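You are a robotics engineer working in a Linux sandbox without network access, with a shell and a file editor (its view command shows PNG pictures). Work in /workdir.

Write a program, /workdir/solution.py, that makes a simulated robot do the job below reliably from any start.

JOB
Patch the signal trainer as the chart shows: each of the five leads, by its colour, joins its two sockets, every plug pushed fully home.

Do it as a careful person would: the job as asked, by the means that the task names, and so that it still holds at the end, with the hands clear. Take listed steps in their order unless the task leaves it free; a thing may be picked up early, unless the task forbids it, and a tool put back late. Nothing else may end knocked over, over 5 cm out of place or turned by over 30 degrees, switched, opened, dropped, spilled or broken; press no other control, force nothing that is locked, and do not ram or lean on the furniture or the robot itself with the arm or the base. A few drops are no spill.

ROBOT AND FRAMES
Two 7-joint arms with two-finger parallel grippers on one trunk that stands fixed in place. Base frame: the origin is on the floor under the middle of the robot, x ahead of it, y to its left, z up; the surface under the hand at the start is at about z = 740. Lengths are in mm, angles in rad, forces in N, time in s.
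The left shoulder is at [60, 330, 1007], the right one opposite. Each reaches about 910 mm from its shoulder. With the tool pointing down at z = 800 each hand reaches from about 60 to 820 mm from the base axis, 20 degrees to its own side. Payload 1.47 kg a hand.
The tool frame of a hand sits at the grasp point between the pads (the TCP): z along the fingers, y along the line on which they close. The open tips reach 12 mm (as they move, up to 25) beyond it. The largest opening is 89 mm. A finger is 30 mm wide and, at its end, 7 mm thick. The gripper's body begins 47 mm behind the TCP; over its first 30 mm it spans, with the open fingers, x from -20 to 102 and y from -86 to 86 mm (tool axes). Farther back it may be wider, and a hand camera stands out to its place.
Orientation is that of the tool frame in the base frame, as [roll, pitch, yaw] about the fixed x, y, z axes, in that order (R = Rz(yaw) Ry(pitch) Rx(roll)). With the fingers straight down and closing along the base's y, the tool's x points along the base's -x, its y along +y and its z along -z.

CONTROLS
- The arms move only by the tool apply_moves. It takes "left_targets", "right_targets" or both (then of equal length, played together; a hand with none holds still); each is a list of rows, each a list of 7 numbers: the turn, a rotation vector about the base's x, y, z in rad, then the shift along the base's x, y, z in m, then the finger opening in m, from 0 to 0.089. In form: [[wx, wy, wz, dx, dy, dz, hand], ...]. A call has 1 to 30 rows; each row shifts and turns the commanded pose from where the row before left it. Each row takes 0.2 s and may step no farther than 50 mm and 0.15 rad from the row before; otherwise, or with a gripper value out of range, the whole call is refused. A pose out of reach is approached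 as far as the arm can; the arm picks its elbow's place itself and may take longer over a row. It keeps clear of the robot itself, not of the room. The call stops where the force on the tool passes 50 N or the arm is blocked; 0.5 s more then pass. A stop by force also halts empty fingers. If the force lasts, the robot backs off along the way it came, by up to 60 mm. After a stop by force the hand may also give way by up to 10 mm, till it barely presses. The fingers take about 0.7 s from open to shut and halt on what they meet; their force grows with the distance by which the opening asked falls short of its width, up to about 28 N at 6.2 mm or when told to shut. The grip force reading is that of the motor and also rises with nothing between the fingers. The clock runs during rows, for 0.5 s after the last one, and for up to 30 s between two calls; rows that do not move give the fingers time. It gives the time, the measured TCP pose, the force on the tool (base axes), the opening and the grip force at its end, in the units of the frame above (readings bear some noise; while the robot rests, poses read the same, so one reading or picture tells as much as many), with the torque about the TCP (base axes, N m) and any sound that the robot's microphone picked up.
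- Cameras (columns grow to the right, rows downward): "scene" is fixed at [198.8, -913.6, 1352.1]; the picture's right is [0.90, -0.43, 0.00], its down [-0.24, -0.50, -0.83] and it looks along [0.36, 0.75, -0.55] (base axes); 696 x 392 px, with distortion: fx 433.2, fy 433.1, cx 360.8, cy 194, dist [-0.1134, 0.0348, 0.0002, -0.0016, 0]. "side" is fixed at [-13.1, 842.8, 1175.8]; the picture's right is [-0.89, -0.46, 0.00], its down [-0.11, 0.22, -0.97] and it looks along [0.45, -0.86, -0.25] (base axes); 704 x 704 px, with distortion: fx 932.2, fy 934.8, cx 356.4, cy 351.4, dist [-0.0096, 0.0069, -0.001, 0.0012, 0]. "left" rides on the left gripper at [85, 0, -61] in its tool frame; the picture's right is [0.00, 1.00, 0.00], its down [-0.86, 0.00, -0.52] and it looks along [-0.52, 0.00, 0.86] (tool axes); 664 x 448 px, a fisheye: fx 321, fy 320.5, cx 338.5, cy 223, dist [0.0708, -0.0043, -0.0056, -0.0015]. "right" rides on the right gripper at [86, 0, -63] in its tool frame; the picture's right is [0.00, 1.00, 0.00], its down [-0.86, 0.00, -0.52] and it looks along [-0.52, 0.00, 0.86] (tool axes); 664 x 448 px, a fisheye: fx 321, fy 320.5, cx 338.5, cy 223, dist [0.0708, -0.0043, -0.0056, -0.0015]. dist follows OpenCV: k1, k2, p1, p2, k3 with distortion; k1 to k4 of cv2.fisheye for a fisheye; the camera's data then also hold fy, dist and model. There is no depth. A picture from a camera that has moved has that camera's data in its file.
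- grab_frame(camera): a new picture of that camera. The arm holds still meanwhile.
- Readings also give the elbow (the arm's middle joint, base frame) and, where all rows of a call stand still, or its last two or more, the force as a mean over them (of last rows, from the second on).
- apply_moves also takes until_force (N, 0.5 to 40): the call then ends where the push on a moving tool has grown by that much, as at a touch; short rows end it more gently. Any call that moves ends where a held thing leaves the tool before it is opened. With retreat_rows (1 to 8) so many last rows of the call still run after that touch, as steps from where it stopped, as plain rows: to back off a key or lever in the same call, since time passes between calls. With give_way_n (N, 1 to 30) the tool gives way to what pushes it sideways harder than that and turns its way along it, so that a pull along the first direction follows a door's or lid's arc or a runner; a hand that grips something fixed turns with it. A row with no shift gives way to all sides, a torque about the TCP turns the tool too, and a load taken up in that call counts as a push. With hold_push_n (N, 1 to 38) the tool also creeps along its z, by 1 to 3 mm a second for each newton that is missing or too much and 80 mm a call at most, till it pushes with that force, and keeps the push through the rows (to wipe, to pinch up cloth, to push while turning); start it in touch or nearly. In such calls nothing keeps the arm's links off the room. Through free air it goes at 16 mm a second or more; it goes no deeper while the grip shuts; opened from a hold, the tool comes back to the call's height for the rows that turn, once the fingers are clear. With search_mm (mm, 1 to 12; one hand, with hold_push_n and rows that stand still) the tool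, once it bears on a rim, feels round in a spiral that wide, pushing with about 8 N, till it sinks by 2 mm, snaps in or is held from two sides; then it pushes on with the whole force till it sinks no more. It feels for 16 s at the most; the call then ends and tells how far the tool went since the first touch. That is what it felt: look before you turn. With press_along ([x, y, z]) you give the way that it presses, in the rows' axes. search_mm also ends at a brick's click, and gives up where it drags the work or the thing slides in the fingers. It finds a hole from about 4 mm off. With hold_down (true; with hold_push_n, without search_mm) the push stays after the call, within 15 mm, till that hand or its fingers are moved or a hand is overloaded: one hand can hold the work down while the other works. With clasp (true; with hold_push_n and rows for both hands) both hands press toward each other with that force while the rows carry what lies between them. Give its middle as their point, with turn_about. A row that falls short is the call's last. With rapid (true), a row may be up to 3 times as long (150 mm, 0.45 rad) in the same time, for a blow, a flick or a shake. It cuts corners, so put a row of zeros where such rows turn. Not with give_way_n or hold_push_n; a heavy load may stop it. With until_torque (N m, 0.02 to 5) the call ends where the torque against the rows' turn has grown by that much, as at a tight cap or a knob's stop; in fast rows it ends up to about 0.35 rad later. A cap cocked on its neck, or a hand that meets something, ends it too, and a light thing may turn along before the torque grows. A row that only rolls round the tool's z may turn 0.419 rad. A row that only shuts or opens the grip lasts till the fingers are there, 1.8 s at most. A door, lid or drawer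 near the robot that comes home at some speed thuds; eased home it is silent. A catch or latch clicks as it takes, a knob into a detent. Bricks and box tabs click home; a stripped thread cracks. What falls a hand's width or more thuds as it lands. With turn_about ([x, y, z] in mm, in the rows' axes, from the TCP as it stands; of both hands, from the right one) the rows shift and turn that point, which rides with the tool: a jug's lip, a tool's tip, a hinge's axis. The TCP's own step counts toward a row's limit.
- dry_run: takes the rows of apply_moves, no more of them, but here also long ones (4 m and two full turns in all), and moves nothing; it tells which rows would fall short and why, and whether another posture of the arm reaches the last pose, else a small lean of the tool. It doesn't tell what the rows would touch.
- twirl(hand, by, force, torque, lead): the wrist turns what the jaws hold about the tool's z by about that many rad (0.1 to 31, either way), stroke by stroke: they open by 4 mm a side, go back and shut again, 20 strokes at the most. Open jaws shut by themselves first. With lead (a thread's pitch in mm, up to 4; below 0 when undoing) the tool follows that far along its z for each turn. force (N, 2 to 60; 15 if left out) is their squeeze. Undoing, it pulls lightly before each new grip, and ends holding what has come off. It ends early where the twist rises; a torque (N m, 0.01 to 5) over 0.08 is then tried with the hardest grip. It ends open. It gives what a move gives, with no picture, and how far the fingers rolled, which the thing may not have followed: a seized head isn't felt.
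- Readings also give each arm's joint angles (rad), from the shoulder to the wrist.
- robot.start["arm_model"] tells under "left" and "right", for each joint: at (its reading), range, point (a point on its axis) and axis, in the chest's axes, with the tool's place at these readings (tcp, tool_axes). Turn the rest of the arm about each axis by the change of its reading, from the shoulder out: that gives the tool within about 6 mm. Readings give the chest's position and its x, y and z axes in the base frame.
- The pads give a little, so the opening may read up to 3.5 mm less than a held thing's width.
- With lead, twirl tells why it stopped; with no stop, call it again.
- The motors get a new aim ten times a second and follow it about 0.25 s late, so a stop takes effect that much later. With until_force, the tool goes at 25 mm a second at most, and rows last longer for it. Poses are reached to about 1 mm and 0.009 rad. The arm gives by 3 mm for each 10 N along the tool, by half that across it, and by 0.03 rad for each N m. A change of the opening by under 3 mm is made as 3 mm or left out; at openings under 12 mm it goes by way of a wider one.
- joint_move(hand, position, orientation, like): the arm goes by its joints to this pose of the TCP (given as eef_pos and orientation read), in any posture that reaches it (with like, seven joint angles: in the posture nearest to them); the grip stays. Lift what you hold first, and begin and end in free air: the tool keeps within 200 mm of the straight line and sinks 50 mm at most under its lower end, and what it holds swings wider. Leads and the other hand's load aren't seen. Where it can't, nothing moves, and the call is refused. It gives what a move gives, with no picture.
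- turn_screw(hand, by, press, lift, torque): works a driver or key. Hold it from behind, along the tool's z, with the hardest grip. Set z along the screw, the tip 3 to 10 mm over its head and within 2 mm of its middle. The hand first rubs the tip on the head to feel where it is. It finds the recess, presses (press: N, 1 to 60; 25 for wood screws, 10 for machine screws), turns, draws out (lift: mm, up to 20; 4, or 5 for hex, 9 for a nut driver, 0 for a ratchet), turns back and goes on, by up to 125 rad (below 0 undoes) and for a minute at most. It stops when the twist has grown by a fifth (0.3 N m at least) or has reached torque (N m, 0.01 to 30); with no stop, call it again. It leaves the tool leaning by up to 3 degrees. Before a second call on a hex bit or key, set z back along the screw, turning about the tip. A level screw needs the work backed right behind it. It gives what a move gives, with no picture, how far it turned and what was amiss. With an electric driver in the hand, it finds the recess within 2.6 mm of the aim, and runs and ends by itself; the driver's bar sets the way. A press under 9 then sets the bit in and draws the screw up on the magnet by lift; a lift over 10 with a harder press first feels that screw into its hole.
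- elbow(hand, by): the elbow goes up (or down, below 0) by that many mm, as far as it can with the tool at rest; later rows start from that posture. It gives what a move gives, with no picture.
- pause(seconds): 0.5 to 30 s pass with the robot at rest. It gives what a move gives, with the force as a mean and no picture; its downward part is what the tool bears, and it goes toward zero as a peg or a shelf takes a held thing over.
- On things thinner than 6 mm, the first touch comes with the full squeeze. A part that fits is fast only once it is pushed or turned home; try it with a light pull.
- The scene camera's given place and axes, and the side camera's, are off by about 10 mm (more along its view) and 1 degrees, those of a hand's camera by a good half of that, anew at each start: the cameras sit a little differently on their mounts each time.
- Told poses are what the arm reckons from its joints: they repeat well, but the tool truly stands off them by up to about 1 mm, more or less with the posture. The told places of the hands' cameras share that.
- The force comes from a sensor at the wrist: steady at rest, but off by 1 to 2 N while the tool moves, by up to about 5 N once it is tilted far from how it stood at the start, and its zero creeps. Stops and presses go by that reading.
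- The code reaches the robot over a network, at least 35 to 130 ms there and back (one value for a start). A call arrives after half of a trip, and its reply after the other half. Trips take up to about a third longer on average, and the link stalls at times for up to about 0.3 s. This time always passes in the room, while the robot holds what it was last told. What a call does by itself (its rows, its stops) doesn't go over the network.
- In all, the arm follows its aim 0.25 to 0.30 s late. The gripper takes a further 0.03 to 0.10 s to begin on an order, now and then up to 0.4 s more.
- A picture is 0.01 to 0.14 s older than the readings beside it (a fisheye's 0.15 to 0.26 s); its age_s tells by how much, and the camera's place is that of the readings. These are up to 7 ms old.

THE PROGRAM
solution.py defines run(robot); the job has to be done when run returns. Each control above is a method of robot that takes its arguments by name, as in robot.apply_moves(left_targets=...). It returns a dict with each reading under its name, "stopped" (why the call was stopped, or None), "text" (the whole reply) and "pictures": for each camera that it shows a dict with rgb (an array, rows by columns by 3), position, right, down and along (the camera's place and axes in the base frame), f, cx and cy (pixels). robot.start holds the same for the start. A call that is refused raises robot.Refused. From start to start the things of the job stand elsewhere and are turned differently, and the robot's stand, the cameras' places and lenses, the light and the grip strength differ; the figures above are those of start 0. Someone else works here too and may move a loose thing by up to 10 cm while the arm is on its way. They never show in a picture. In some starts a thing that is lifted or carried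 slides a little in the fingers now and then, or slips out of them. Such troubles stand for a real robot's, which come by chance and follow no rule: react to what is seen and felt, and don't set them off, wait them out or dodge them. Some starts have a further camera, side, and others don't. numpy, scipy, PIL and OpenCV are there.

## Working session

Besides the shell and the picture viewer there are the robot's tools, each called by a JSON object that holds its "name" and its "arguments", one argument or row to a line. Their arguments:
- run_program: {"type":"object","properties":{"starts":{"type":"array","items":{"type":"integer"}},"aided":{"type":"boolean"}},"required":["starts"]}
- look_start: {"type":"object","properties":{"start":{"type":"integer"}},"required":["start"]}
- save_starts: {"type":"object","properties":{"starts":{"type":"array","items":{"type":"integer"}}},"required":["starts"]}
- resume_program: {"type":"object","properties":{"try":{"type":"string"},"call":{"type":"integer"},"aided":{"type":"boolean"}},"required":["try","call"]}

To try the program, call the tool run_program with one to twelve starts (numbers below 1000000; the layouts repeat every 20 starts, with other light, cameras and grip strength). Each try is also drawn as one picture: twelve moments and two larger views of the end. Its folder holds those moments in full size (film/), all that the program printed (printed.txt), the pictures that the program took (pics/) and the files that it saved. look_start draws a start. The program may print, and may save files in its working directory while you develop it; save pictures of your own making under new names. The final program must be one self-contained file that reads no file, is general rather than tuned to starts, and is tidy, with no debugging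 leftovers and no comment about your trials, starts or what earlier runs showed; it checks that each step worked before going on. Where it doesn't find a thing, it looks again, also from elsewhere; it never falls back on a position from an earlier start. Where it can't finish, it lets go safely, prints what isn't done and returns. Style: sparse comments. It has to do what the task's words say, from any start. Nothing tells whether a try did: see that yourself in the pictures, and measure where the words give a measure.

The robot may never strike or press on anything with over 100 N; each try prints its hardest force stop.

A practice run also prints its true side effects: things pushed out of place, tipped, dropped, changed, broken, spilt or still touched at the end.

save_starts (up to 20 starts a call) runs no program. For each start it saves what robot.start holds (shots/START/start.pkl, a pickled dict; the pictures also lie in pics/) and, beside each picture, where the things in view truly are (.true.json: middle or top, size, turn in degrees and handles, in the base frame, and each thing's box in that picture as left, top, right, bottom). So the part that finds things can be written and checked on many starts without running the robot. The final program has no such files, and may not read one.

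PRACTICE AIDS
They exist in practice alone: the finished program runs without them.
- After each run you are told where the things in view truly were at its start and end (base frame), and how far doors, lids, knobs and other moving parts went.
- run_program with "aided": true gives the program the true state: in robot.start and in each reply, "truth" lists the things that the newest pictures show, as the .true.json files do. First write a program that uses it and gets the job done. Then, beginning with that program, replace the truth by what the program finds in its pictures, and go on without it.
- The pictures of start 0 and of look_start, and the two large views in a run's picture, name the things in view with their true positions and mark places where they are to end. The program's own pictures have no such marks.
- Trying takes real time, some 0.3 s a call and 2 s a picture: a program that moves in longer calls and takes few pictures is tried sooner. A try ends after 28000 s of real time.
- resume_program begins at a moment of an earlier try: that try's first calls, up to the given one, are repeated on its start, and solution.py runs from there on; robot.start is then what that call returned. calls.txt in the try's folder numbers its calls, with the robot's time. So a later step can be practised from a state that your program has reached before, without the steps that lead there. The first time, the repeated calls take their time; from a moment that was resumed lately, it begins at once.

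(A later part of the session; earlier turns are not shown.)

```bash
cd /workdir; cat dev/body.py
```

```text
# ---------------------------------------------------------------- motion

class Arm:
    def __init__(self, robot, side):
        self.robot, self.side, self.snapped = robot, side, False
        self.note(robot.start)
        self.opening, self.mount = min(self.width, 89.0), np.zeros(6)

    def note(self, reply):
        self.stopped, self.settled = reply['stopped'], False
        self.snapped |= 'snap' in reply['text']
        self.at = np.array(reply[self.side + '_eef_pos'])
        self.angles = list(reply[self.side + '_orientation'])
        self.axes = Rotation.from_euler('xyz', self.angles).as_matrix()
        self.joints = np.array(reply[self.side + '_joint angles'])
        self.elbow = np.array(reply[self.side + '_elbow'])
        self.width = reply[self.side + '_grip_width']
        self.force = np.array(reply.get(self.side + '_mean force', reply[self.side + '_wrist_force']))

    def holding(self):
        return self.opening == 0 and self.width > 11

    def row(self, turn=(0, 0, 0), shift=(0, 0, 0)):
        return [*map(float, turn), *(float(s) / 1000 for s in shift), float(self.opening) / 1000]

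    def play(self, rows, **options):
        """Tells whether all rows ran without a stop."""
        for i in range(0, len(rows), 30):
            self.note(self.robot.apply_moves(**{self.side + '_targets': rows[i:i + 30]}, **options))
            if self.stopped:
                return False
        self.settled = rows[-2:] == [self.row()] * 2
        return True

    def shift(self, by, step=40.0, rest=1, **options):
        count = max(1, int(np.ceil(np.linalg.norm(by) / step)))
        return self.play([self.row(shift=by / count)] * count + [self.row()] * rest, **options)

    def carry(self, rows, **options):
        """With something in the fingers, stops and gives way where a cord draws tight."""
        if self.opening > 0:
            return self.play(rows, **options)
        if self.play(rows, until_force=6):
            return True
        if np.linalg.norm(self.force) > 3:
            self.shift(15 * unit(self.force))
        return False

    def move(self, at, axes, spin=0.0, rest=2, **options):
        """Goes straight to a pose; spin says which way round the hand turns about the vertical."""
        spun = Rotation.from_rotvec(spin * UP)
        rest_turn = (spun.inv() * Rotation.from_matrix(axes @ self.axes.T)).as_rotvec()
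        shift = at - self.at
        count = int(np.ceil(max(np.linalg.norm(shift) / 40, (abs(spin) + np.linalg.norm(rest_turn)) / 0.14, 1)))
        share = np.linspace(0, 1, count + 1)[:, None]
        path = Rotation.from_rotvec(share * spin * UP) * Rotation.from_rotvec(share * rest_turn)
        rows = [self.row(turn, shift / count) for turn in (path[1:] * path[:-1].inv()).as_rotvec()]
        return self.carry(rows + [self.row()] * rest, **options) and self.is_near(at, axes, 4, 0.05)

    def is_near(self, at, axes, distance, angle):
        return np.linalg.norm(at - self.at) < distance and np.abs(axes - self.axes).max() < angle

    def spin_to(self, at, yaw):
        """The turn toward yaw that keeps the last joint within its range, which a swing of the elbow widens."""
        azimuth, swing = bearing(at - SHOULDER), (31 if self.joints[6] < 0 else 12) * DEG
        joint = wrap(np.pi + azimuth - yaw)
        if joint * self.joints[6] < 0 and abs(joint) > np.pi - swing:
            joint += 2 * np.pi * np.sign(self.joints[6])
        rough = self.joints[6] - joint + azimuth - bearing(self.at - self.elbow)
        return rough + wrap(yaw - bearing(-self.axes[:, 0]) - rough)

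    def travel(self, at, axes):
        """Goes to a pose in free air, the other way round if the wrist runs out of turn."""
        for attempt in range(3):
            spin = self.spin_to(at, bearing(-axes[:, 0]))
            if attempt and abs(self.joints[6]) > 2.9 and spin * self.joints[6] < -0.1:
                spin -= 2 * np.pi * np.sign(spin)
            if self.move(at, axes, spin):
                return True
            if self.opening == 0 and not self.holding():
                break
        return False

    def rise(self, z=TRAVEL_Z):
        """Backs off along the fingers."""
        for _ in range(2):
            if self.at[2] < z - 5:
                self.move(self.at + self.axes[:, 2] * (z - self.at[2]) / self.axes[2, 2], self.axes, rest=0)

    def unwind(self):
        """The first and third joint can wind up against each other until one meets its stop."""
        if np.abs(self.joints[[0, 2]]).max() > 1.3:
            like = [0.0, 0.0, 0.0, 2.0, 0.0, 1.4, float(self.joints[6])]
            with contextlib.suppress(self.robot.Refused):
                self.note(self.robot.joint_move(hand=self.side, position=self.at.tolist(), orientation=self.angles, like=like))

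    def grip(self, opening):
        self.opening = min(opening, 89.0)
        self.play([self.row()] * 3)

    def look(self):
        if not self.settled:
            self.play([self.row()] * 2)
        return View(self.robot.grab_frame(camera=self.side)['pictures'][self.side], self.mount)


class Grip:
    """A way to take a plug; only a square one holds it well enough to plug it in."""

    def __init__(self, plug, turn=0.0, lean=0.0, opening=24.0, back=8.0, lift=1.5, aside=0.0):
        self.plug, self.turn, self.opening = plug, turn, opening
        self.square = turn == 0 and abs(lean) < 9 * DEG
        self.axes = tool_axes(plug.yaw + turn, 0, lean)
        sunk = (PLUG_HALF - lift - (opening / 2 + 7) * abs(np.sin(lean))) / np.cos(lean)
        self.at = plug.place([-back, aside, 0]) - (FINGERTIP - sunk) * self.axes[:, 2]
        self.above = self.at + self.axes[:, 2] * (TRAVEL_Z - self.at[2]) / self.axes[2, 2]

    def hand(self):
        """Points on the fingers, their knuckles, the gripper's body and the camera."""
        inner, across = self.opening / 2, np.linspace(-15, 15, 5)
        half = np.vstack([lattice(across, [inner, inner + 7], np.linspace(FINGERTIP, 10, 4)),
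                          lattice(across, [inner, inner + 14], np.linspace(10, -25, 6)),
                          lattice(across, np.linspace(40, inner + 51, 6), [-47, -65, -85]),
                          lattice(np.linspace(-20, 102, 13), np.linspace(0, 40, 5), [-47, -65, -85])])
        return self.at + np.vstack([half, half * [1, -1, 1]]) @ self.axes.T

    def gap(self, boxes):
        hand = self.hand()
        return min(box.gap(hand) for box in boxes)

    def cord_in_the_way(self, view):
        """Whether a cord lies where the fingers come down or close."""
        side = np.arange(10.5, self.opening / 2 + 8)
        points = at_height(self.at, TABLE + 2) + lattice(np.arange(-16, 17), np.r_[side, -side], [0]) @ self.plug.axes.T
        return sum((view.sample(view.share(colour), points) > 0.6).sum() for colour in CHART) > 10


def reachable(at, axes):
    wrist = at - 247 * axes[:, 2] - SHOULDER
    return np.hypot(np.hypot(*wrist[:2]) - 76, wrist[2]) < 640


def first_clear(grips, boxes):
    """The first grip within reach that keeps off the boxes, of which the first is the trainer."""
    return next((g for g in grips if g.gap(boxes[:1]) > 3 and g.gap(boxes) > 1 and reachable(g.at, g.axes)), None)


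# ---------------------------------------------------------------- the job

class Job:
    def __init__(self, robot):
        self.robot, self.arm = robot, Arm(robot, 'right')
        self.panel = self.labels = self.overview = None
        self.filled, self.home = set(), set()
        self.lying, self.mistaken, self.barred = [], [], []
        self.tries = dict.fromkeys(CHART, 0)

    # ---- looking

    def facing(self, turn=0.0, pitch=0.0, roll=0.0):
        """The hand toward the panel, turned and rolled toward the side where the wrist has room."""
        side = np.sign(self.arm.joints[6])
        return tool_axes(self.panel.yaw + side * turn * DEG, pitch * DEG, side * roll * DEG)

    def look_from(self, at, pitch=0.0):
        arm = self.arm
        arm.rise()
        arm.travel(at, tool_axes(bearing(at - SHOULDER) + np.sign(arm.joints[6]) * 12 * DEG, pitch * DEG))
        return arm.look()

    def spot_panel(self):
        found = find_panel(self.arm.look())
        for x, y in ((400, -280), (450, -120), (420, -450), (300, -280)):
            found = found or find_panel(self.look_from(np.array([x, y, TABLE + 320])))
        self.panel = found and found[0]
        return bool(found)

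    def calibrate(self):
        """Finds the panel and the camera's true mount from five views of the sockets."""
        if not self.spot_panel():
            return False
        arm, side, sightings = self.arm, np.sign(self.arm.joints[6]), []
        for along, before, z, *angles in ((-60, 130, 220, 25, 0, 0), (-100, 90, 120, 25, 20, 0), (-20, 90, 120, 25, 15, 20),
                                          (-20, 90, 120, 35, 0, -20), (-170, 120, 160, 80, 0, 0)):
            arm.move(self.panel.point(side * along, before, TABLE + z), self.facing(*angles), rest=3)
            view = arm.look()
            found = find_panel(view)
            if found:
                sightings.append((view, found[1]))
        if len(sightings) < 4:
            return False
        mount, panel, _ = fit_mount(sightings, arm.mount, self.panel)
        sightings = [(view, find_holes(view, panel, range(12), 2)) for view, _ in sightings]
        mount, panel, misfit = fit_mount(sightings, mount, panel)
        if misfit > 0.7 or sum(len(seen) for _, seen in sightings) < 30:
            return False
        arm.mount, self.panel = mount, panel
        self.labels = learn_labels([view for view, _ in sightings], panel)
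        return True

    def track_panel(self, view):
        """Corrects the panel's pose by its labels and empty sockets; returns those that were seen."""
        seen = find_labels(view, self.panel, self.labels)
        if len(seen) >= 3:
            self.panel = fit_panel(view, self.panel, seen)
            seen = find_labels(view, self.panel, self.labels)
        seen.update(find_holes(view, self.panel, set(range(12)) - self.filled, 2.5 if len(seen) >= 3 else 4))
        self.panel = fit_panel(view, self.panel, seen)
        return seen

    def seated(self):
        return [self.panel.seated(k) for k in self.filled]

    def missing(self, colour):
        return [k for k in CHART[colour] if k not in self.filled]

    def plausible(self, plug):
        def apart(others):
            return [np.linalg.norm(p.at - plug.at) for p in others if p.colour == plug.colour]

        return all(d < LEAD_SPAN + 20 for d in apart(self.seated())) and sum(d < 15 for d in apart(self.mistaken)) < 2

    def survey(self):
        """Finds the loose plugs, from further places while some are missing."""
        found = []
        for i, (along, before, z) in enumerate(((0, 125, 300), (170, 150, 220), (-170, 150, 220), (0, 260, 200))):
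            view = self.look_from(self.panel.point(along, before, TABLE + z), -15)
            if i == 0:
                self.arm.unwind()
                self.overview = view
            if len(find_labels(view, self.panel, self.labels)) < 3:
                self.panel = follow_panel(view, self.panel, self.filled)
            self.track_panel(view)
            for colour in filter(self.missing, CHART):
                found += find_plugs(view, colour, self.panel.point(0, 170, 0), 400, self.panel, self.seated())
            self.lying = []
            for plug in sorted(filter(self.plausible, found), key=lambda p: -p.score):
                mates = [p for p in self.lying if p.colour == plug.colour]
                if len(mates) < len(self.missing(plug.colour)) and all(np.linalg.norm(p.at - plug.at) > 15 for p in mates):
                    self.lying.append(plug)
            if sum(p.score > 0.65 for p in self.lying) == 10 - len(self.filled):
                break

    # ---- planning

    def choose(self):
        """The next plug and its socket: a lead is finished first, then the one nearest to the panel follows."""
        def order(colour):
            before = np.mean([self.panel.before(p.at) for p in self.lying if p.colour == colour])
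            return self.tries[colour] // 5, len(self.missing(colour)), before

        colour = min({p.colour for p in self.lying}, key=order)
        # The wrist turns the right-hand plug the short way; that one goes first, so the loose end isn't twisted.
        plug = min((p for p in self.lying if p.colour == colour), key=lambda p: p.at @ self.panel.left)
        return plug, max(self.missing(colour))

    def others(self, plug):
        return [p for p in self.lying + self.seated() if np.linalg.norm(p.at - plug.at) > 9]

    def other_end(self, plug):
        return next((p.at for p in self.others(plug) if p.colour == plug.colour), None)

    def obstacles(self, plug):
        return [self.panel.box()] + [p.box() for p in self.others(plug)]

    def plan(self, plug):
        """The best grip on a plug that clears the trainer and the other plugs, or None."""
        away = np.sign(plug.axes[:, 1] @ self.panel.inward) * DEG
        grips = [Grip(plug, lean=lean * away, opening=opening, lift=1.5 - lean / 10)
                 for lean in (0, 4, 8) for opening in (24, 20)]
        grips = [grip for grip in grips if not grip.cord_in_the_way(plug.view)]
        grips += [Grip(plug, turn, 0, opening, back, 4.8) for turn, back in ((0, 8), (np.pi, 4)) for opening in (24, 20)]
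        grips += [Grip(plug, 0, lean * away, 22, 2, 0.5) for lean in (12, 16, 20)]
        grips += [Grip(plug, turn * DEG, 0, 54, 6, 4.5, -np.sign(turn) * aside)
                  for aside in (0, 6, 12, 16) for turn in (90, -90, 80, -80, 100, -100)]
        return first_clear(grips, self.obstacles(plug))

    def free_spot(self, plug):
        """A bare place close by where the plug can be taken squarely, if possible not beyond a plugged-in cord."""
        view, end, boxes = self.overview, self.other_end(plug), self.obstacles(plug)
        bare = np.maximum(view.share('table'), cv2.dilate(view.share(plug.colour), np.ones((5, 5))))
        footprint = lattice(np.arange(-32, 33, 2), np.arange(-21, 22, 1.5), [-PLUG_HALF])
        shifts = lattice(np.arange(-200, 201, 8), np.arange(-200, 201, 8), [0])
        ways, costs = plug.at + shifts[:, None] * np.linspace(0.15, 1, 100)[:, None], np.linalg.norm(shifts, axis=1)
        for colour in {p.colour for p in self.seated()} - {plug.colour}:
            costs += 100 * (view.sample(view.share(colour), ways).max(1) > 0.5)
        turns = np.arange(-180, 180, 30)
        for option in np.argsort(np.hypot(costs[:, None], 0.8 * turns), None):
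            i, j = divmod(option, len(turns))
            spot = Plug(plug.colour, plug.at + shifts[i], plug.yaw + turns[j] * DEG)
            inside = 75 < self.panel.before(spot.at) < 250 and (spot.at - self.panel.middle) @ self.panel.left > -200
            if (inside and (end is None or np.linalg.norm(spot.at - end) < LEAD_SPAN - 40)
                    and all(np.linalg.norm(spot.at - at) > 50 for at in self.barred)
                    and view.sample(bare, spot.place(footprint)).mean() > 0.995 and Grip(spot).gap(boxes) > 8):
                return spot
        return Plug(plug.colour, self.panel.point(0, 200, TABLE + PLUG_HALF), self.panel.yaw)

    def socket_axes(self, k):
        """The hand square to the panel, rolled where that is needed to reach the socket."""
        poses = (Grip(self.panel.seated(k), lean=roll * DEG) for roll in range(0, 17, 4))
        return next((g.axes for g in poses if reachable(g.at, g.axes)), tool_axes(self.panel.yaw, 0, 20 * DEG))

    # ---- handling

    def aim(self, plug):
        """Goes over a plug and measures it from there; returns it and a grip for it, each or None."""
        arm, grip = self.arm, self.plan(plug) or Grip(plug)
        for _ in range(3):
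            arm.opening = grip.opening
            arm.travel(grip.above, grip.axes)
            found = find_plugs(arm.look(), plug.colour, plug.at, 40, self.panel, self.seated())
            if not found:
                self.mistaken.append(plug)
                return None, None
            self.lying = [p for p in self.lying if p is not plug]
            plug = min(found, key=lambda p: np.linalg.norm(p.at - plug.at))
            self.lying.append(plug)
            grip = self.plan(plug)
            if grip is None or arm.is_near(grip.above, grip.axes, 15, 0.2):
                break
        return plug, grip

    def take(self, grip):
        """Feels its way down and closes the fingers; tells whether they hold something."""
        arm, down = self.arm, grip.axes[:, 2]
        arm.opening, near = grip.opening, grip.at - 16 * down
        if not (arm.travel(grip.above, grip.axes) and arm.move(near, grip.axes, rest=1, until_force=6)):
            return False
        arm.move(near, grip.axes, rest=0)
        if not arm.shift(grip.at - arm.at, step=2.5, until_force=2.5):
            if arm.at[2] > grip.at[2] + 5:
                return False
            arm.shift(-down)
        arm.grip(0)
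        if grip.square and arm.width > 18.2:
            # A cord is caught beside the plug.
            arm.grip(grip.opening)
            arm.shift(-3.5 * down)
            arm.grip(0)
            grip.square = arm.width < 18.2
        raised = np.clip((arm.width - 14.4) / 2, 0, 1.6) * UP
        grip.held = (grip.plug.at + raised - arm.at) @ arm.axes * [1, 0, 1]
        return arm.holding()

    def lift(self, plug):
        """Rises to travelling height, a little toward the lead's other end so that the cord stays slack."""
        arm, end = self.arm, self.other_end(plug)
        arm.rise(TRAVEL_Z - 55)
        if end is not None and arm.holding():
            slack = 35 * unit(at_height(end - arm.at, 0))
            slack -= max(0, slack @ self.panel.inward) * self.panel.inward
            arm.move(at_height(arm.at + slack, TRAVEL_Z), arm.axes, rest=0)
        arm.rise()
        return arm.holding()

    def set_down(self, grip):
        """Lays the held plug on a free spot, or back where it lay if it can't get there."""
        arm, spot = self.arm, self.free_spot(grip.plug)
        axes = tool_axes(spot.yaw + grip.turn)
        at = at_height(spot.at - axes @ grip.held, TABLE + FINGERTIP + 1.5)
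        arm.rise()
        if not arm.travel(at_height(at, TRAVEL_Z), axes) and arm.holding():
            self.barred.append(spot.at)
            at, axes = grip.at, grip.axes
            arm.travel(grip.above, axes)
        if arm.holding():
            arm.move(at - 25 * axes[:, 2], axes, rest=0)
            arm.shift(at - arm.at, step=3, until_force=2.5)

    def let_go(self):
        self.arm.grip(max(24.0, self.arm.width + 8) if self.arm.opening == 0 else self.arm.opening)
        self.arm.rise()
        self.arm.opening = 24.0

    def drag(self, pieces, pull, view):
        """Pinches the first free piece of a cord and draws it along itself, into the open part of the table."""
        arm, panel = self.arm, self.panel
        grips = sorted((Grip(piece, back=0, lift=0.3) for piece in pieces), key=lambda g: g.cord_in_the_way(view))
        grip = first_clear(grips, [panel.box()] + [p.box() for p in self.lying + self.seated()])
        if grip is None:
            return False
        self.take(grip)
        if arm.opening == 0 and arm.width > 1.5:
            goal = grip.plug.place([pull, 0, 0])
            along, before = np.clip([(goal - panel.middle) @ panel.left, panel.before(goal)], [-190, 140], [220, 250])
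            arm.shift(25 * UP, rest=0)
            arm.shift(panel.point(along, before, arm.at[2]) - arm.at, until_force=4)
        self.let_go()
        return True

    def haul_in(self, seated):
        """Pulls at the cord of a lead whose loose plug is nowhere to be seen."""
        self.tries[seated.colour] += 1
        return self.drag(trace_cord(self.overview, seated, 340)[:11:-1], 90, self.overview)

    def tip(self, grip):
        return self.arm.at + self.arm.axes @ (grip.held - [PLUG_TIP, 0, 0])

    def depth(self, grip):
        return -self.panel.before(self.tip(grip))

    def line_up(self, grip, k):
        """Brings the pin of the held plug just before socket k; tells whether it got there."""
        arm = self.arm

        def target(gap):
            return at_height(self.panel.sockets[k] - gap * self.panel.inward, SOCKET_Z)

        def pose(gap):
            axes = self.socket_axes(k)
            return target(gap) - axes @ (grip.held - [PLUG_TIP, 0, 0]), axes

        at, axes = pose(22)
        if not (arm.travel(at_height(at, TRAVEL_Z), axes) and arm.move(at, axes, rest=3)):
            return False
        view = arm.look()
        if not (arm.holding() and self.track_panel(view) and arm.move(*pose(7), rest=3)):
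            return False
        self.track_panel(arm.look())
        for _ in range(3):
            error = target(3) - self.tip(grip)
            if np.linalg.norm(error) > 0.4:
                arm.shift(error)
        return arm.holding()

    def enter(self, grip):
        """Slides the pin into the socket, feeling round for it if the pin meets the rim."""
        arm, inward = self.arm, self.panel.inward
        if not arm.shift(10 * inward, step=1.5, until_force=7) and self.depth(grip) < 4:
            arm.play([arm.row()] * 3, hold_push_n=9, search_mm=5, press_along=inward.tolist())
        return arm.holding() and self.depth(grip) > 3.5

    def push_home(self, grip, unloaded):
        """Pushes in stages, giving way sideways, till two stages after the plug has snapped in."""
        arm, inward = self.arm, self.panel.inward
        # Twisted to and fro, a tight plug goes in at a force that doesn't shift the trainer.
        twist = [arm.row(turn=sign * 8 * DEG * inward) for sign in (1, -1, -1, 1)]
        arm.shift(np.clip(PIN_LENGTH - 2 - self.depth(grip), 1, 10) * inward, step=2.5)
        stages, relief = 16, np.zeros(3)
        while True:
            load = arm.force - unloaded
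            push = -load @ inward
            stages = min(stages, 2) if arm.snapped else stages
            if not stages or push > (19 if arm.snapped else 26) or self.depth(grip) > PIN_LENGTH + 6 or not arm.holding():
                break
            aside = np.clip((load + push * inward) / 4, -1.2, 1.2)
            rows = [arm.row(shift=1.7 * inward + aside), *(twist if push > 8 else []), arm.row(), arm.row()]
            arm.play(rows, turn_about=(arm.axes @ grip.held).tolist())
            stages, relief = stages - 1, relief + aside
        arm.shift(min(0, 1 - push) / 2.5 * inward - 0.7 * relief)

    def insert(self, grip, k):
        """Leaves the held plug in socket k, or else on the table."""
        arm = self.arm
        if self.line_up(grip, k):
            unloaded, arm.snapped = arm.force, False
            if self.enter(grip):
                self.push_home(grip, unloaded)
            if arm.snapped or self.depth(grip) > 8:
                self.let_go()
                return self.secure(k, arm.snapped)
            arm.shift(-(self.depth(grip) + 20) * self.panel.inward, step=4)
        if arm.holding():
            self.set_down(grip)
        self.let_go()

    def secure(self, k, snapped):
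        """Pushes the plug in socket k again unless it was heard to snap in and is seen to be home."""
        arm = self.arm
        self.filled.add(k)
        self.home.discard(k)
        for pushes_left in 2, 1, 0:
            view = arm.look()
            self.track_panel(view)
            proud = standing_proud(view, self.panel, k)
            if (snapped or not pushes_left) and proud is not None and proud < PROUD:
                self.home.add(k)
            if k in self.home or not pushes_left:
                return
            lean = np.arcsin(self.socket_axes(k)[2, 1])
            grip = Grip(self.panel.seated(k, max(proud or 0, 0)), lean=lean, lift=1.5 - 19 * lean)
            unloaded, arm.snapped = arm.force, False
            if self.take(grip):
                self.push_home(grip, unloaded)
            elif arm.opening == 0:
                self.filled.discard(k)
            snapped |= arm.snapped
            self.let_go()
            if k not in self.filled:
                return

    def patch_one(self, plug, k):
        self.tries[plug.colour] += 1
        plug, grip = self.aim(plug)
        taken = grip and self.take(grip)
        if taken and self.lift(plug):
            if grip.square:
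                return self.insert(grip, k)
            self.set_down(grip)
        self.let_go()
        if plug and not taken:
            self.drag(trace_cord(plug.view, plug, 190)[2:], -60, plug.view)

    def inspect(self):
        """Looks at all ten sockets from close by and sees to any plug that isn't home."""
        for group in (1, 2), (4, 5, 6), (7, 8, 9), (10, 11):
            middle = self.panel.sockets[list(group)].mean(0)
            view = self.look_from(at_height(middle - 40 * self.panel.inward, TRAVEL_Z))
            self.track_panel(view)
            for k, proud in [(k, standing_proud(view, self.panel, k)) for k in group]:
                if k in self.filled if proud is None else proud >= PROUD or k not in self.home:
                    self.arm.travel(Grip(self.panel.seated(k)).above, self.socket_axes(k))
                    self.secure(k, k in self.home)

    def work(self):
        Arm(self.robot, 'left').move(np.array([380.0, 330.0, 1130.0]), tool_axes(45 * DEG), rest=0)
        if not any(self.calibrate() for _ in range(3)):
            print('The panel of the trainer was not found.')
            return
        self.arm.opening = 24.0
        for _ in range(3):
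            while len(self.filled) < 10 and sum(self.tries.values()) < MOST_TRIES:
                self.survey()
                if self.lying:
                    self.patch_one(*self.choose())
                elif not any(self.haul_in(plug) for plug in self.seated() if self.missing(plug.colour)):
                    break
            self.inspect()
            if len(self.filled) == 10 or sum(self.tries.values()) >= MOST_TRIES:
                break
        self.look_from(self.panel.point(0, 200, TABLE + 280))


def run(robot):
    job = Job(robot)
    try:
        job.work()
    except robot.Refused as refusal:
        print(f'A move was refused: {refusal}')
        job.let_go()
    for colour, sockets in CHART.items():
        if not job.home.issuperset(sockets):
            print(f'Not done: the {colour} lead is not plugged home at both ends.')
```

```bash
cd /workdir; cat dev/tail.py; cat dev/push.py; cat dev/chk.py; cat dev/mk4.py; cat dev/x7.py; ls runs; ls runs/* | tail -30
```

```text
# ---- development logging
import pickle as _pk, time as _tm, traceback as _tb
np.set_printoptions(precision=1, suppress=True, legacy='1.25', linewidth=200)
_G = [None]; _F = None; _LOG = []; _J = [None]; _N = [0]; _DEPTH = [0]
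def _P(*a): print('  ' * _DEPTH[0], *a, file=_F, flush=True)
def _s(x):
    if isinstance(x, Plug): return f'{x.colour}{x.at}@{np.degrees(x.yaw):.0f}/{x.score:.2f}'
    if isinstance(x, Grip): return f'Grip(sq={x.square},turn={np.degrees(x.turn):.0f},lean={np.degrees(np.arccos(min(1,-x.axes[2,2]))):.0f},w={x.opening},z={x.at[2]:.1f},held={getattr(x,"held",None)})'
    if isinstance(x, list) and len(x) > 10: return f'[{len(x)}]'
    if isinstance(x, (list, tuple)): return '[' + ', '.join(map(_s, x)) + ']'
    if isinstance(x, dict): return str(list(x))
    if isinstance(x, (View, Job, Panel)): return ''
    if isinstance(x, float): return f'{x:.2f}'
    return str(x)
def _wrap(f, name, enter):
    def g(*a, **k):
        if enter: _P('>', name, *map(_s, a)); _DEPTH[0] += 1
        t = _tm.process_time()
        if name == 'take': _G[0] = a[1]
        try: r = f(*a, **k)
        finally: _DEPTH[0] -= enter
        j = _J[0]; extra = ''
        if name in ('calibrate', 'track_panel') and j.panel: extra = f'{j.panel.middle} {np.degrees(j.panel.yaw):.2f} ' + (f'{j.arm.mount[:3]}' if name == 'calibrate' else '')
        if name == 'survey': extra = _s(j.lying)
        if name == 'take': extra = _s(a[1])
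        if name == 'push_home': extra = str(j.arm.snapped)
        if name == 'fit_mount': r_ = r[2]
        else: r_ = r
        _P('<', name, *([] if enter else map(_s, a[-1:] if name == 'standing_proud' else [])), '=', _s(r_), extra, f'cpu{_tm.process_time()-t:.1f}' if _tm.process_time()-t > 2 else '')
        return r
    return g
class _Spy:
    def __init__(s, r): s.r = r; s.start = r.start; s.Refused = r.Refused
    def __getattr__(s, name):
        def call(**k):
            try: r = getattr(s.r, name)(**k)
            except s.Refused as e: _P('REFUSED', name, str(e)[:300]); raise
            _N[0] += 1; j = _J[0]
            if name == 'grab_frame':
                a = j.arm; tag = [f.name for f in _tb.extract_stack() if f.name in vars(Job) and f.name != 'look_from'][-1]
                p = dict(r['pictures'][k['camera']]); p['rgb'] = cv2.imencode('.png', p['rgb'])[1]
                _LOG.append(dict(call=_N[0], tag=tag, pic=p, at=a.at, axes=a.axes, width=a.width, mount=a.mount, truth=r.get('truth'), filled=set(j.filled), panel=j.panel and (j.panel.middle, j.panel.yaw), grip=_G[0] and (_G[0].plug.colour, getattr(_G[0], 'held', None))))
                _P(f'#{_N[0]} PIC {len(_LOG)-1} {tag}')
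            elif name != 'dry_run':
                side = 'left' if 'left_targets' in k else 'right'
                text = [l for l in r['text'].split('\n') if not l.startswith(('left', 'right', 'chest', 'time', 'done')) and l.strip()]
                o = {x: y for x, y in k.items() if not x.endswith('targets') and x not in ('turn_about', 'press_along', 'position', 'orientation', 'like')}
                _P(f'#{_N[0]} t{r["time_s"]:.0f} {side[0]} n{len(k.get(side+"_targets",[]))}', np.array(r[side+'_eef_pos']), 'F', np.array(r.get(side+'_mean force', r[side+'_wrist_force'])), 'w', r[side+'_grip_width'], 'J', np.array(r[side+'_joint angles'])[[0,2,6]], o or '', ' | '.join(text)[:260])
            return r
        return call
for _n in _ENTER if '_ENTER' in globals() else 'calibrate survey aim take set_down insert patch_one inspect secure line_up enter push_home drag haul_in'.split():
    if hasattr(Job, _n): setattr(Job, _n, _wrap(getattr(Job, _n), _n, 1))
for _n in 'track_panel plan free_spot choose'.split():
    if hasattr(Job, _n): setattr(Job, _n, _wrap(getattr(Job, _n), _n, 0))
for _n in 'fit_mount standing_proud pose_in_hand'.split():
    if _n in globals(): globals()[_n] = _wrap(globals()[_n], _n, 0)
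def run(robot):
    global _F, MOST_TRIES
    MOST_TRIES = 17
    _F = open('log.txt', 'w'); _J[0] = j = Job(_Spy(robot))
    try: (_experiment if '_experiment' in globals() else Job.work)(j)
    except Exception: _P(_tb.format_exc()); print('EXCEPTION', _tb.format_exc()[-300:])
    finally: _pk.dump(_LOG, open('log.pkl', 'wb')); _P('END', j.home, j.tries); print(len(j.home), list(j.tries.values()))
import sys,re,glob,numpy as np
for d in sorted(glob.glob(f'/workdir/runs/{sys.argv[1]}_*')):
    print('==',d); inp=False; carry=[]; state=None
    for l in open(d+'/log.txt'):
        l=l.strip()
        m=re.search(r'track_panel = .*\] \[(.*?)\] (-?[\d.]+)',l)
        if m: mid=np.array(m[1].split(),float); yaw=np.radians(float(m[2]))
        m=re.match(r'> (line_up|insert).*held=\[(.*?)\]\) (\d+)',l)
        if m: held=np.array(m[2].split(),float); k=int(m[3])
        m=re.match(r'#\d+ t.*?\[(.*?)\] F \[(.*?)\] w ([\d.]+) J \[(.*?)\]',l)
        if l.startswith('> push_home'): inp=True; rows=[]
        if l.startswith('< take = True'): state='carry'
        if l.startswith('> enter') or l.startswith('< patch_one') or l.startswith('> push_home'): state=None
        if m:
            at=np.array(m[1].split(),float); F=np.array(m[2].split(),float)
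            if state=='carry' and np.linalg.norm(F)>2.5: carry.append(l.split()[0]+f':{np.linalg.norm(F):.0f}')
            if inp:
                i=np.array([np.cos(yaw),np.sin(yaw),0]); s=np.array([-i[1],i[0],0])
                rows.append(f"{(at-mid)@i-held[0]+29:.1f}({-F@i:.0f},{F@s:.0f},{F[2]:.0f}){'*' if 'snap' in l else ''}"); J=m[4]
        if l.startswith('< push_home'): inp=False; print(k,'J',J,' '.join(rows))
    print('carry',carry)
from lg import *
import glob,os
# straightness of the row of plugs, from the truth beside the last pictures of aided runs
for d in sorted(glob.glob(f'/workdir/runs/{sys.argv[1]}_*')):
    L=load(os.path.basename(d)); P={}
    for e in L[-5:]:
        for t in e['truth'] or []:
            if 'plug' in t['name']: P[t['name'][0],round(t['centre'][1]/12)]=t['centre']
    p=np.array(sorted(P.values(),key=lambda c:-c[1])); p=p[np.r_[True,np.abs(np.diff(p[:,1]))>8]]
    a=np.polyfit(p[:,1],p[:,0],1); t0=[t for e in L for t in (e['truth'] or []) if t['name']=='signal trainer']
    print(os.path.basename(d),len(p),'z',set(p[:,2]),'resid',(p[:,0]-np.polyval(a,p[:,1])).round(1),'trainer moved',np.subtract(t0[-1]['centre'],t0[0]['centre'])[:2],t0[-1]['yaw']-t0[0]['yaw'])
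import sys,re
# mk4.py run socket : writes e4.py and prints the call to resume from
run,k=sys.argv[1],sys.argv[2]
for l in open(f'/workdir/runs/{run}/log.txt'):
    l=l.strip()
    m=re.search(r'track_panel = .*\] \[(.*?)\] (-?[\d.]+)',l)
    if m: mid=list(map(float,m[1].split())); yaw=float(m[2])
    m=re.match(r'> line_up.*held=\[(.*?)\]\) (\d+)',l)
    if m: held=list(map(float,m[1].split())); kk=m[2]
    m=re.match(r'#(\d+)',l)
    if m: call=m[1]
    if l.startswith('> enter') and kk==k: break
open('/workdir/dev/e4.py','w').write(f'\n_CASE = {mid}, {yaw}, {held}, {k}\n'+open('/workdir/dev/'+sys.argv[3]).read()); print('call',call)
def _experiment(j):
    arm = j.arm; arm.opening = 0
    j.panel = Panel(_CASE[0], _CASE[1] * DEG)
    grip = Grip(j.panel.seated(_CASE[3])); grip.held = np.array(_CASE[2]); _G[0] = grip
    _P('track_panel = [] [' + ' '.join(map(str, _CASE[0])) + ']', _CASE[1]); _P('> insert', _s(grip), _CASE[3])
    arm.play([arm.row()] * 2)
    unloaded = arm.force
    if j.enter(grip): j.push_home(grip, unloaded)
    j.let_go()
002_start13
003_start0
004_start0
004_start13
004_start2
005_start11
006_start13
007_start11
008_start13
009_start11
010_start13
011_start0
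011_start10
011_start13
011_start7
012_start1
012_start10
012_start12
012_start16
012_start19
012_start3
012_start4
012_start6
013_start100
013_start101
013_start102
013_start103
013_start107
013_start112
013_start113
013_start116
014_start107
015_start200
015_start203
015_start207
015_start213
015_start216
015_start219
016_start219
017_start219
018_start219
019_start219
020_start219
021_start107
022_start221
022_start222
022_start224
022_start225
022_start226
022_start228
022_start229
022_start230
022_start231
022_start232
022_start234
022_start235

runs/022_start232:
calls.txt
film
film.png
log.pkl
log.txt
pics
printed.txt
solution.py

runs/022_start234:
calls.txt
film
film.png
log.pkl
log.txt
pics
printed.txt
solution.py

runs/022_start235:
calls.txt
film
film.png
log.pkl
log.txt
pics
printed.txt
solution.py
```

```bash
cd /workdir/dev; python3 push.py 022 | cut -c1-230 | head -70; python3 chk.py 022
```

```text
== /workdir/runs/022_start221
7 J -0.3  0.4 -2.9 11.6(11,-2,5) 13.1(11,-1,4) 14.3(10,-0,2) 16.2(10,-0,2)* 16.9(12,0,1) 17.1(14,-0,2) 16.9(4,-0,0)
1 J  2.8 -2.1 -2.1 12.7(5,-2,1) 12.9(6,-2,0) 13.6(9,-2,2) 15.4(10,-1,1) 16.5(11,-1,2) 18.2(10,-0,1) 19.5(10,0,-0)* 19.7(14,-1,1) 19.8(16,-1,2) 19.7(4,-1,-1)
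8 J  2.1 -1.9 -2.5 11.7(11,-2,4) 13.4(11,-2,3) 14.9(10,-1,0) 16.2(10,-1,1)* 17.6(11,-1,1) 17.9(15,-1,3) 17.6(2,-1,-2)
2 J -0.2  0.7 -2.4 12.2(8,-4,3) 15.1(5,-0,-0) 15.2(7,-1,1) 16.3(9,-1,1)* 16.8(11,0,1) 16.9(14,-1,2) 16.8(4,-1,-0)
9 J -0.8  0.9 -2.8 12.3(10,-0,4) 13.5(11,1,2) 15.8(8,0,0) 17.2(8,1,0)* 17.7(11,0,2) 17.9(15,1,2) 17.7(2,-1,-3)
6 J -1.7  1.5  2.5 12.5(12,1,3) 14.0(11,0,1) 15.9(11,0,1)* 17.3(11,0,1) 17.5(16,0,1) 17.3(-1,-2,-1)
5 J  0.1  0.2 -2.9 11.9(7,-2,3) 12.9(9,-1,3) 15.3(6,0,-0) 15.4(8,-1,1) 17.6(9,-0,2)* 17.7(12,-0,2) 18.0(15,-0,2) 17.8(4,-0,0)
4 J  2.6 -2.1 -2.4 12.3(9,-3,4) 14.4(8,0,1) 15.8(6,1,0)* 15.8(8,-1,0) 17.2(11,-0,1) 17.0(2,1,-2)
11 J  1.9 -1.7 -2.6 12.9(10,-2,2) 14.2(11,-1,2) 16.6(8,-1,1) 18.3(7,-1,-1)* 18.3(13,-0,2) 18.5(17,-0,2) 18.3(-0,-1,-3)
10 J  0.3 -0.4  2.9 12.2(10,-0,3) 13.7(8,0,1) 13.8(11,-0,2) 16.5(9,0,1)* 18.1(10,1,1) 18.3(14,1,2) 18.1(5,-0,-0)
carry []
== /workdir/runs/022_start222
7 J  0.1  0.  -2.9 11.7(11,-1,4) 13.9(9,-0,3) 15.5(9,-0,1)* 16.7(9,-0,1) 16.7(13,-0,3) 16.6(3,1,-1)
1 J  0.4  0.2 -2.5 11.6(13,-4,5) 14.5(8,0,1) 16.8(7,-0,1)* 16.9(9,-2,1) 17.6(12,-1,1) 17.4(3,-0,0)
8 J -0.1  0.2 -2.9 13.4(5,0,2) 13.6(8,-1,2) 16.6(5,1,1)* 16.7(8,-1,2) 17.3(10,-0,2) 17.2(3,1,-1)
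2 J -0.1  1.2 -2.2 11.0(10,-4,3) 12.4(10,-3,3) 12.9(12,-3,2) 15.4(10,-1,1)* 16.7(9,-0,0) 16.7(14,-2,1) 16.7(3,0,-1)
9 J -0.2  0.2 -2.9 12.2(10,-1,4) 14.3(8,0,2) 14.4(11,-1,2) 17.2(9,0,1)* 17.3(14,0,3) 17.4(16,-1,2) 17.2(2,-0,-2)
6 J -0.2  0.5 -2.6 11.9(11,-4,5) 14.6(8,-1,2) 14.6(11,-2,3) 16.5(11,-1,2)* 16.6(13,-1,2) 16.8(16,-2,3) 16.6(4,-1,0)
5 J -0.2  0.6 -2.5 11.7(13,-4,5) 13.0(12,-3,3) 14.9(10,-1,1) 16.6(9,-1,1)* 16.7(13,-2,2) 16.9(15,-2,2) 16.7(4,-1,-0)
4 J -0.2  0.8 -2.3 10.0(10,-4,4) 11.8(11,-3,3) 12.1(12,-2,3) 14.0(11,-2,1) 15.2(12,-2,1)* 16.1(13,-1,2) 16.2(17,-2,2) 16.0(3,-1,0)
11 J -0.8  0.9 -2.7 9.1(16,-2,6) 10.2(15,-1,6) 11.3(16,-0,4) 12.5(16,-1,4) 13.0(17,-0,2) 15.3(18,-0,2) 17.8(14,0,-0)* 19.3(14,-0,0) 23.0(12,-1,0) 22.7(5,-1,3)
10 J  0.5 -0.6  2.9 12.0(13,-0,6) 13.5(12,1,4) 14.9(11,0,2) 16.9(11,0,2)* 17.3(14,0,2) 17.6(17,1,4) 17.5(2,0,-1)
carry []
== /workdir/runs/022_start224
7 J  0.1  0.1 -2.8 10.4(10,0,4) 11.9(9,-0,3) 12.4(11,-0,2) 13.0(13,0,3) 15.0(11,0,1)* 16.5(13,-1,2) 16.7(14,-0,0) 16.4(5,-1,1)
1 J  0.1  0.5 -2.2 12.1(8,-4,3) 13.3(8,-2,1) 13.4(10,-2,2) 15.1(9,-1,0) 16.6(9,-1,0)* 17.8(11,-1,0) 17.9(13,-1,1) 17.7(5,-1,-0)
8 J -0.4  0.5 -2.8 11.3(11,-1,3) 12.7(10,0,1) 14.1(11,-0,1) 15.6(11,0,2) 17.4(12,-0,2)* 17.6(14,-1,1) 17.6(18,-1,3) 17.3(4,-1,-1)
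2 J -2.   2.4 -2.9 12.0(8,-3,2) 15.0(6,-0,0) 15.1(8,-1,2) 16.9(7,-1,-0)* 16.9(11,-2,1) 17.1(14,-2,3) 17.0(3,-0,-1)
9 J -0.5  0.5 -2.8 10.1(8,0,4) 11.9(8,-0,2) 12.6(11,-1,4) 14.9(8,-1,1)* 16.6(9,-1,2) 16.6(10,0,0) 16.4(4,-1,0)
6 J -2.5  2.8 -2.9 11.0(11,-2,4) 11.6(13,-2,4) 12.6(13,-1,3) 13.5(14,-1,2) 14.1(16,-1,3) 15.8(15,-0,1) 18.5(15,-1,1)* 18.9(17,-0,2) 19.3(22,-1,5) 19.0(5,-0,1)
5 J  0.1  0.3 -2.6 11.1(8,-3,5) 13.1(6,-1,2) 14.3(8,-2,2) 16.3(7,-0,0)* 16.3(9,-1,1) 16.4(13,-1,3) 16.3(4,-1,0)
4 J  2.6 -2.1 -2.2 10.2(11,-5,4) 12.0(11,-4,3) 12.9(10,-2,1) 13.8(12,-2,2) 16.0(11,-1,1)* 17.0(11,-1,-1) 17.2(15,-3,3) 17.0(5,-2,0)
11 J  1.8 -1.7 -2.4 10.2(15,-3,1) 13.0(13,-1,2) 14.2(13,-0,2) 15.3(15,-1,3) 16.1(16,-1,1) 18.5(15,-1,1) 22.1(10,-1,-1) 22.4(14,-1,1) 23.5(15,-1,1) 23.3(1,-2,-2)
11 J  1.8 -1.7 -2.4 14.6(2,-0,4) 14.6(6,-1,3) 14.7(8,-1,3) 16.1(10,-1,3)* 17.2(10,0,2) 17.4(14,-0,3) 17.1(3,-0,1)
10 J -2.1  2.1  2.7 12.5(6,0,3) 12.6(10,1,5) 13.8(9,1,2) 14.5(11,0,2) 15.2(13,1,3) 17.0(12,0,0) 18.7(13,0,1)* 20.1(15,0,2) 21.1(16,-1,4) 20.9(5,-0,2)
carry []
== /workdir/runs/022_start225
7 J  2.3 -1.8 -2.4 12.4(9,-1,3) 14.2(7,1,1) 14.6(10,-1,2) 16.7(9,1,1)* 16.8(11,1,1) 16.9(17,-1,3) 16.7(2,1,-2)
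1 J -0.1  0.8 -2.3 11.7(11,-3,4) 14.0(9,0,1) 15.4(9,-0,2)* 16.3(11,-1,1) 16.4(14,-2,2) 16.3(3,0,-0)
8 J -0.7  1.  -2.6 11.9(10,-1,4) 14.2(8,1,2) 15.9(7,1,1)* 16.1(10,-0,1) 16.9(14,1,3) 16.8(3,1,-2)
2 J -0.1  0.7 -2.4 9.9(10,-3,4) 11.1(9,-1,2) 11.6(12,-1,3) 13.5(11,-1,1) 15.3(10,0,1)* 15.7(12,-0,2) 15.8(15,-1,2) 15.7(6,-0,1)
9 J -0.7  0.7 -2.8 12.1(8,-0,2) 12.6(11,-0,2) 16.7(4,-0,-2)* 17.0(10,-1,2) 17.1(12,0,1) 17.0(3,0,-2)
6 J -2.9  3.  -3.1 11.6(12,-0,4) 14.3(10,-0,2) 15.1(10,-1,2)* 16.4(11,-1,0) 16.4(14,-2,2) 16.3(4,-1,-2)
5 J -0.   0.3 -2.7 10.5(10,-1,4) 12.1(9,-1,3) 12.5(13,-1,4) 13.2(15,-1,4) 14.5(13,-0,2) 16.2(13,-0,0)* 17.3(16,-1,1) 17.5(17,-1,2) 17.3(7,-1,1)
4 J -0.5  1.1 -2.3 11.5(13,-5,4) 13.0(12,-2,2) 15.2(8,-1,-1)* 15.3(12,-2,1) 16.6(15,-1,1) 16.5(3,0,-2)
11 J -0.8  0.8 -2.9 12.0(11,-0,5) 13.2(10,-0,3) 14.6(11,-0,2) 15.9(12,-1,2) 17.1(11,-0,0)* 17.6(14,-0,2) 18.1(17,-0,2) 17.9(5,-1,0)
10 J -2.1  1.6  2.3 12.0(12,-0,3) 14.0(10,-0,1) 16.0(10,-0,1)* 16.8(12,0,2) 16.9(17,1,2) 16.7(0,-2,-3)
carry []
== /workdir/runs/022_start226
8 J -0.   0.1 -2.9 11.9(8,0,4) 15.1(5,1,1)* 15.2(7,1,2) 16.2(8,0,1) 16.1(3,1,1)
2 J -0.2  0.8 -2.2 12.4(7,-2,2) 13.3(9,-2,1) 16.2(4,2,-1)* 16.3(8,-0,1) 16.8(10,-1,2) 16.7(4,0,-1)
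9 J -0.8  0.8 -2.6 10.2(10,-1,5) 11.7(10,-1,3) 12.3(11,-1,2) 12.8(14,-1,3) 14.9(11,-0,0) 16.5(12,0,0)* 16.6(15,0,2) 16.8(18,-1,1) 16.7(6,-1,0)
6 J -2.6  2.7 -3.  12.0(11,-1,2) 13.5(10,-0,1) 14.0(12,-0,1) 15.2(14,-1,2) 16.8(13,-0,0) 18.4(14,-0,1)* 18.8(17,-1,2) 19.1(19,-1,3) 18.9(5,0,-0)
7 J -0.2  0.3 -2.8 10.2(12,-2,5) 11.1(11,-1,3) 12.0(13,-1,2) 12.6(14,0,1) 14.9(13,0,1) 16.1(12,0,-1)* 16.7(16,-1,1) 16.9(18,-1,2) 16.6(6,-0,0)
1 J -0.1  0.8 -2.1 10.6(9,-3,3) 12.0(8,-2,2) 12.1(9,-3,2) 13.1(11,-2,2) 14.6(11,-1,0) 16.0(12,-1,1)* 16.8(12,-0,-0) 17.0(15,-2,0) 16.9(7,-2,1)
5 J -2.5  2.7 -2.9 11.0(14,-2,5) 13.8(8,0,0) 15.2(10,-0,1)* 15.8(13,-1,2) 15.9(15,-1,1) 15.7(4,1,-0)
4 J -0.5  1.  -2.2 10.8(12,-5,3) 12.7(11,-3,1) 14.0(10,-1,-1) 15.8(10,-1,1)* 16.8(11,-2,1) 16.9(14,-1,1) 16.7(6,-1,-0)
11 J  1.9 -1.9 -2.5 11.9(12,-1,4) 13.0(12,-0,3) 13.7(13,-0,2) 16.4(11,-0,-0)* 17.8(12,0,-1) 17.9(16,0,1) 17.7(3,-1,-2)
10 J -2.1  1.8  2.6 9.9(11,-0,3) 11.6(12,0,3) 12.4(13,-0,3) 13.4(14,0,1) 14.6(13,-0,-1) 16.3(14,-0,1)* 16.5(18,-0,1) 17.6(19,-0,-0) 17.3(4,-1,-1)
carry []
== /workdir/runs/022_start228
7 J -0.5  0.5 -3.  12.3(10,-2,4) 13.8(8,-1,2) 13.9(10,-1,2) 16.4(9,1,1)* 17.3(11,0,1) 17.4(13,0,2) 17.2(3,-1,-0)
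1 J -0.3  0.8 -2.4 10.2(14,-3,6) 11.4(13,-2,4) 12.3(13,-1,3) 12.9(15,-1,2) 14.5(13,-0,1) 15.9(16,-0,2)* 17.5(16,-1,2) 18.9(17,-1,2) 18.6(4,-0,0)
9 J -0.7  0.7 -3.  12.3(7,-1,3) 13.3(10,-1,2) 15.4(8,-0,2) 15.5(10,-1,1) 18.1(8,0,0)* 18.1(12,0,0) 18.3(15,0,2) 18.1(3,-1,-1)
6 J  0.4 -0.5  2.9 13.0(8,-2,2) 13.5(9,-2,1) 17.2(6,-1,0)* 17.3(8,-1,1) 17.6(11,-1,1) 17.5(4,-1,-1)
8 J  2.1 -1.8 -2.6 12.4(10,-1,3) 14.7(8,-0,1) 15.3(11,-0,2) 17.3(9,0,0)* 17.4(15,0,2) 17.6(19,-0,3) 17.4(0,0,-3)
2 J -0.3  0.7 -2.6 13.7(6,-3,2) 14.1(8,-2,3) 14.4(10,-2,2) 16.1(8,-0,1) 18.6(7,0,-0) 18.7(10,-1,1) 20.5(10,-0,1)* 20.5(14,-1,2) 21.0(18,-1,4) 20.7(2,-1,0)
5 J -0.5  0.7 -2.7 12.1(13,-3,5) 13.1(12,-1,3) 13.5(15,-1,3) 15.8(12,-1,0) 17.2(13,-1,1)* 17.7(16,-0,2) 18.0(18,0,1) 17.8(4,-1,-1)
4 J -2.1  1.8  2.7 11.9(12,-0,3) 13.2(12,0,2) 14.9(10,-0,1) 16.4(10,-0,-0)* 17.4(14,1,1) 17.5(19,0,2) 17.4(-1,-0,-3)
022_start221 10 z {786.0} resid [ 0.1 -0.4  0.5 -0.1  0.3 -0.3  0.1 -0.5 -0.1  0.4] trainer moved [0. 0.] 0.0
022_start222 10 z {786.0} resid [-0.   0.2 -0.3 -0.2  0.   0.3  0.5 -0.4 -0.2  0.1] trainer moved [ 4. -1.] 1.0
022_start224 10 z {786.0} resid [0. 0. 0. 0. 0. 0. 0. 0. 0. 0.] trainer moved [4. 0.] 1.0
022_start225 10 z {786.0} resid [ 0.3  0.1 -0.1 -0.2 -0.4 -0.5  0.4  0.3  0.1 -0. ] trainer moved [0. 0.] 0.0
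022_start226 10 z {786.0} resid [-0.3 -0.1  0.2  0.3  0.5 -0.4 -0.2 -0.1 -0.1  0.1] trainer moved [1. 0.] 0.0
022_start228 10 z {786.0} resid [-0. -0. -0. -0. -0. -0. -0. -0. -0. -0.] trainer moved [2. 0.] 0.0
022_start229 10 z {786.0} resid [-0.  -0.2  0.4  0.2 -0.  -0.2 -0.4  0.3  0.1 -0.1] trainer moved [0. 0.] 0.0
022_start230 10 z {786.0} resid [ 0.3 -0.4  0.3 -0.4 -0.   0.3 -0.3  0.   0.4 -0.3] trainer moved [0. 0.] 0.0
022_start231 10 z {786.0} resid [-0.3 -0.2  0.1  0.2  0.3  0.4  0.5 -0.4 -0.3 -0.2] trainer moved [3. 1.] -1.0
022_start232 10 z {786.0} resid [ 0.1  0.2 -0.6  0.6 -0.3 -0.2 -0.1 -0.   0.1  0.2] trainer moved [0. 0.] 0.0
022_start234 10 z {786.0} resid [-0.3  0.5  0.1 -0.1 -0.2 -0.4  0.4  0.2  0.  -0.1] trainer moved [0. 0.] 0.0
022_start235 10 z {786.0} resid [-0.1  0.1 -0.3 -0.1  0.2  0.5 -0.2  0.1  0.3 -0.4] trainer moved [1. 0.] 1.0
```

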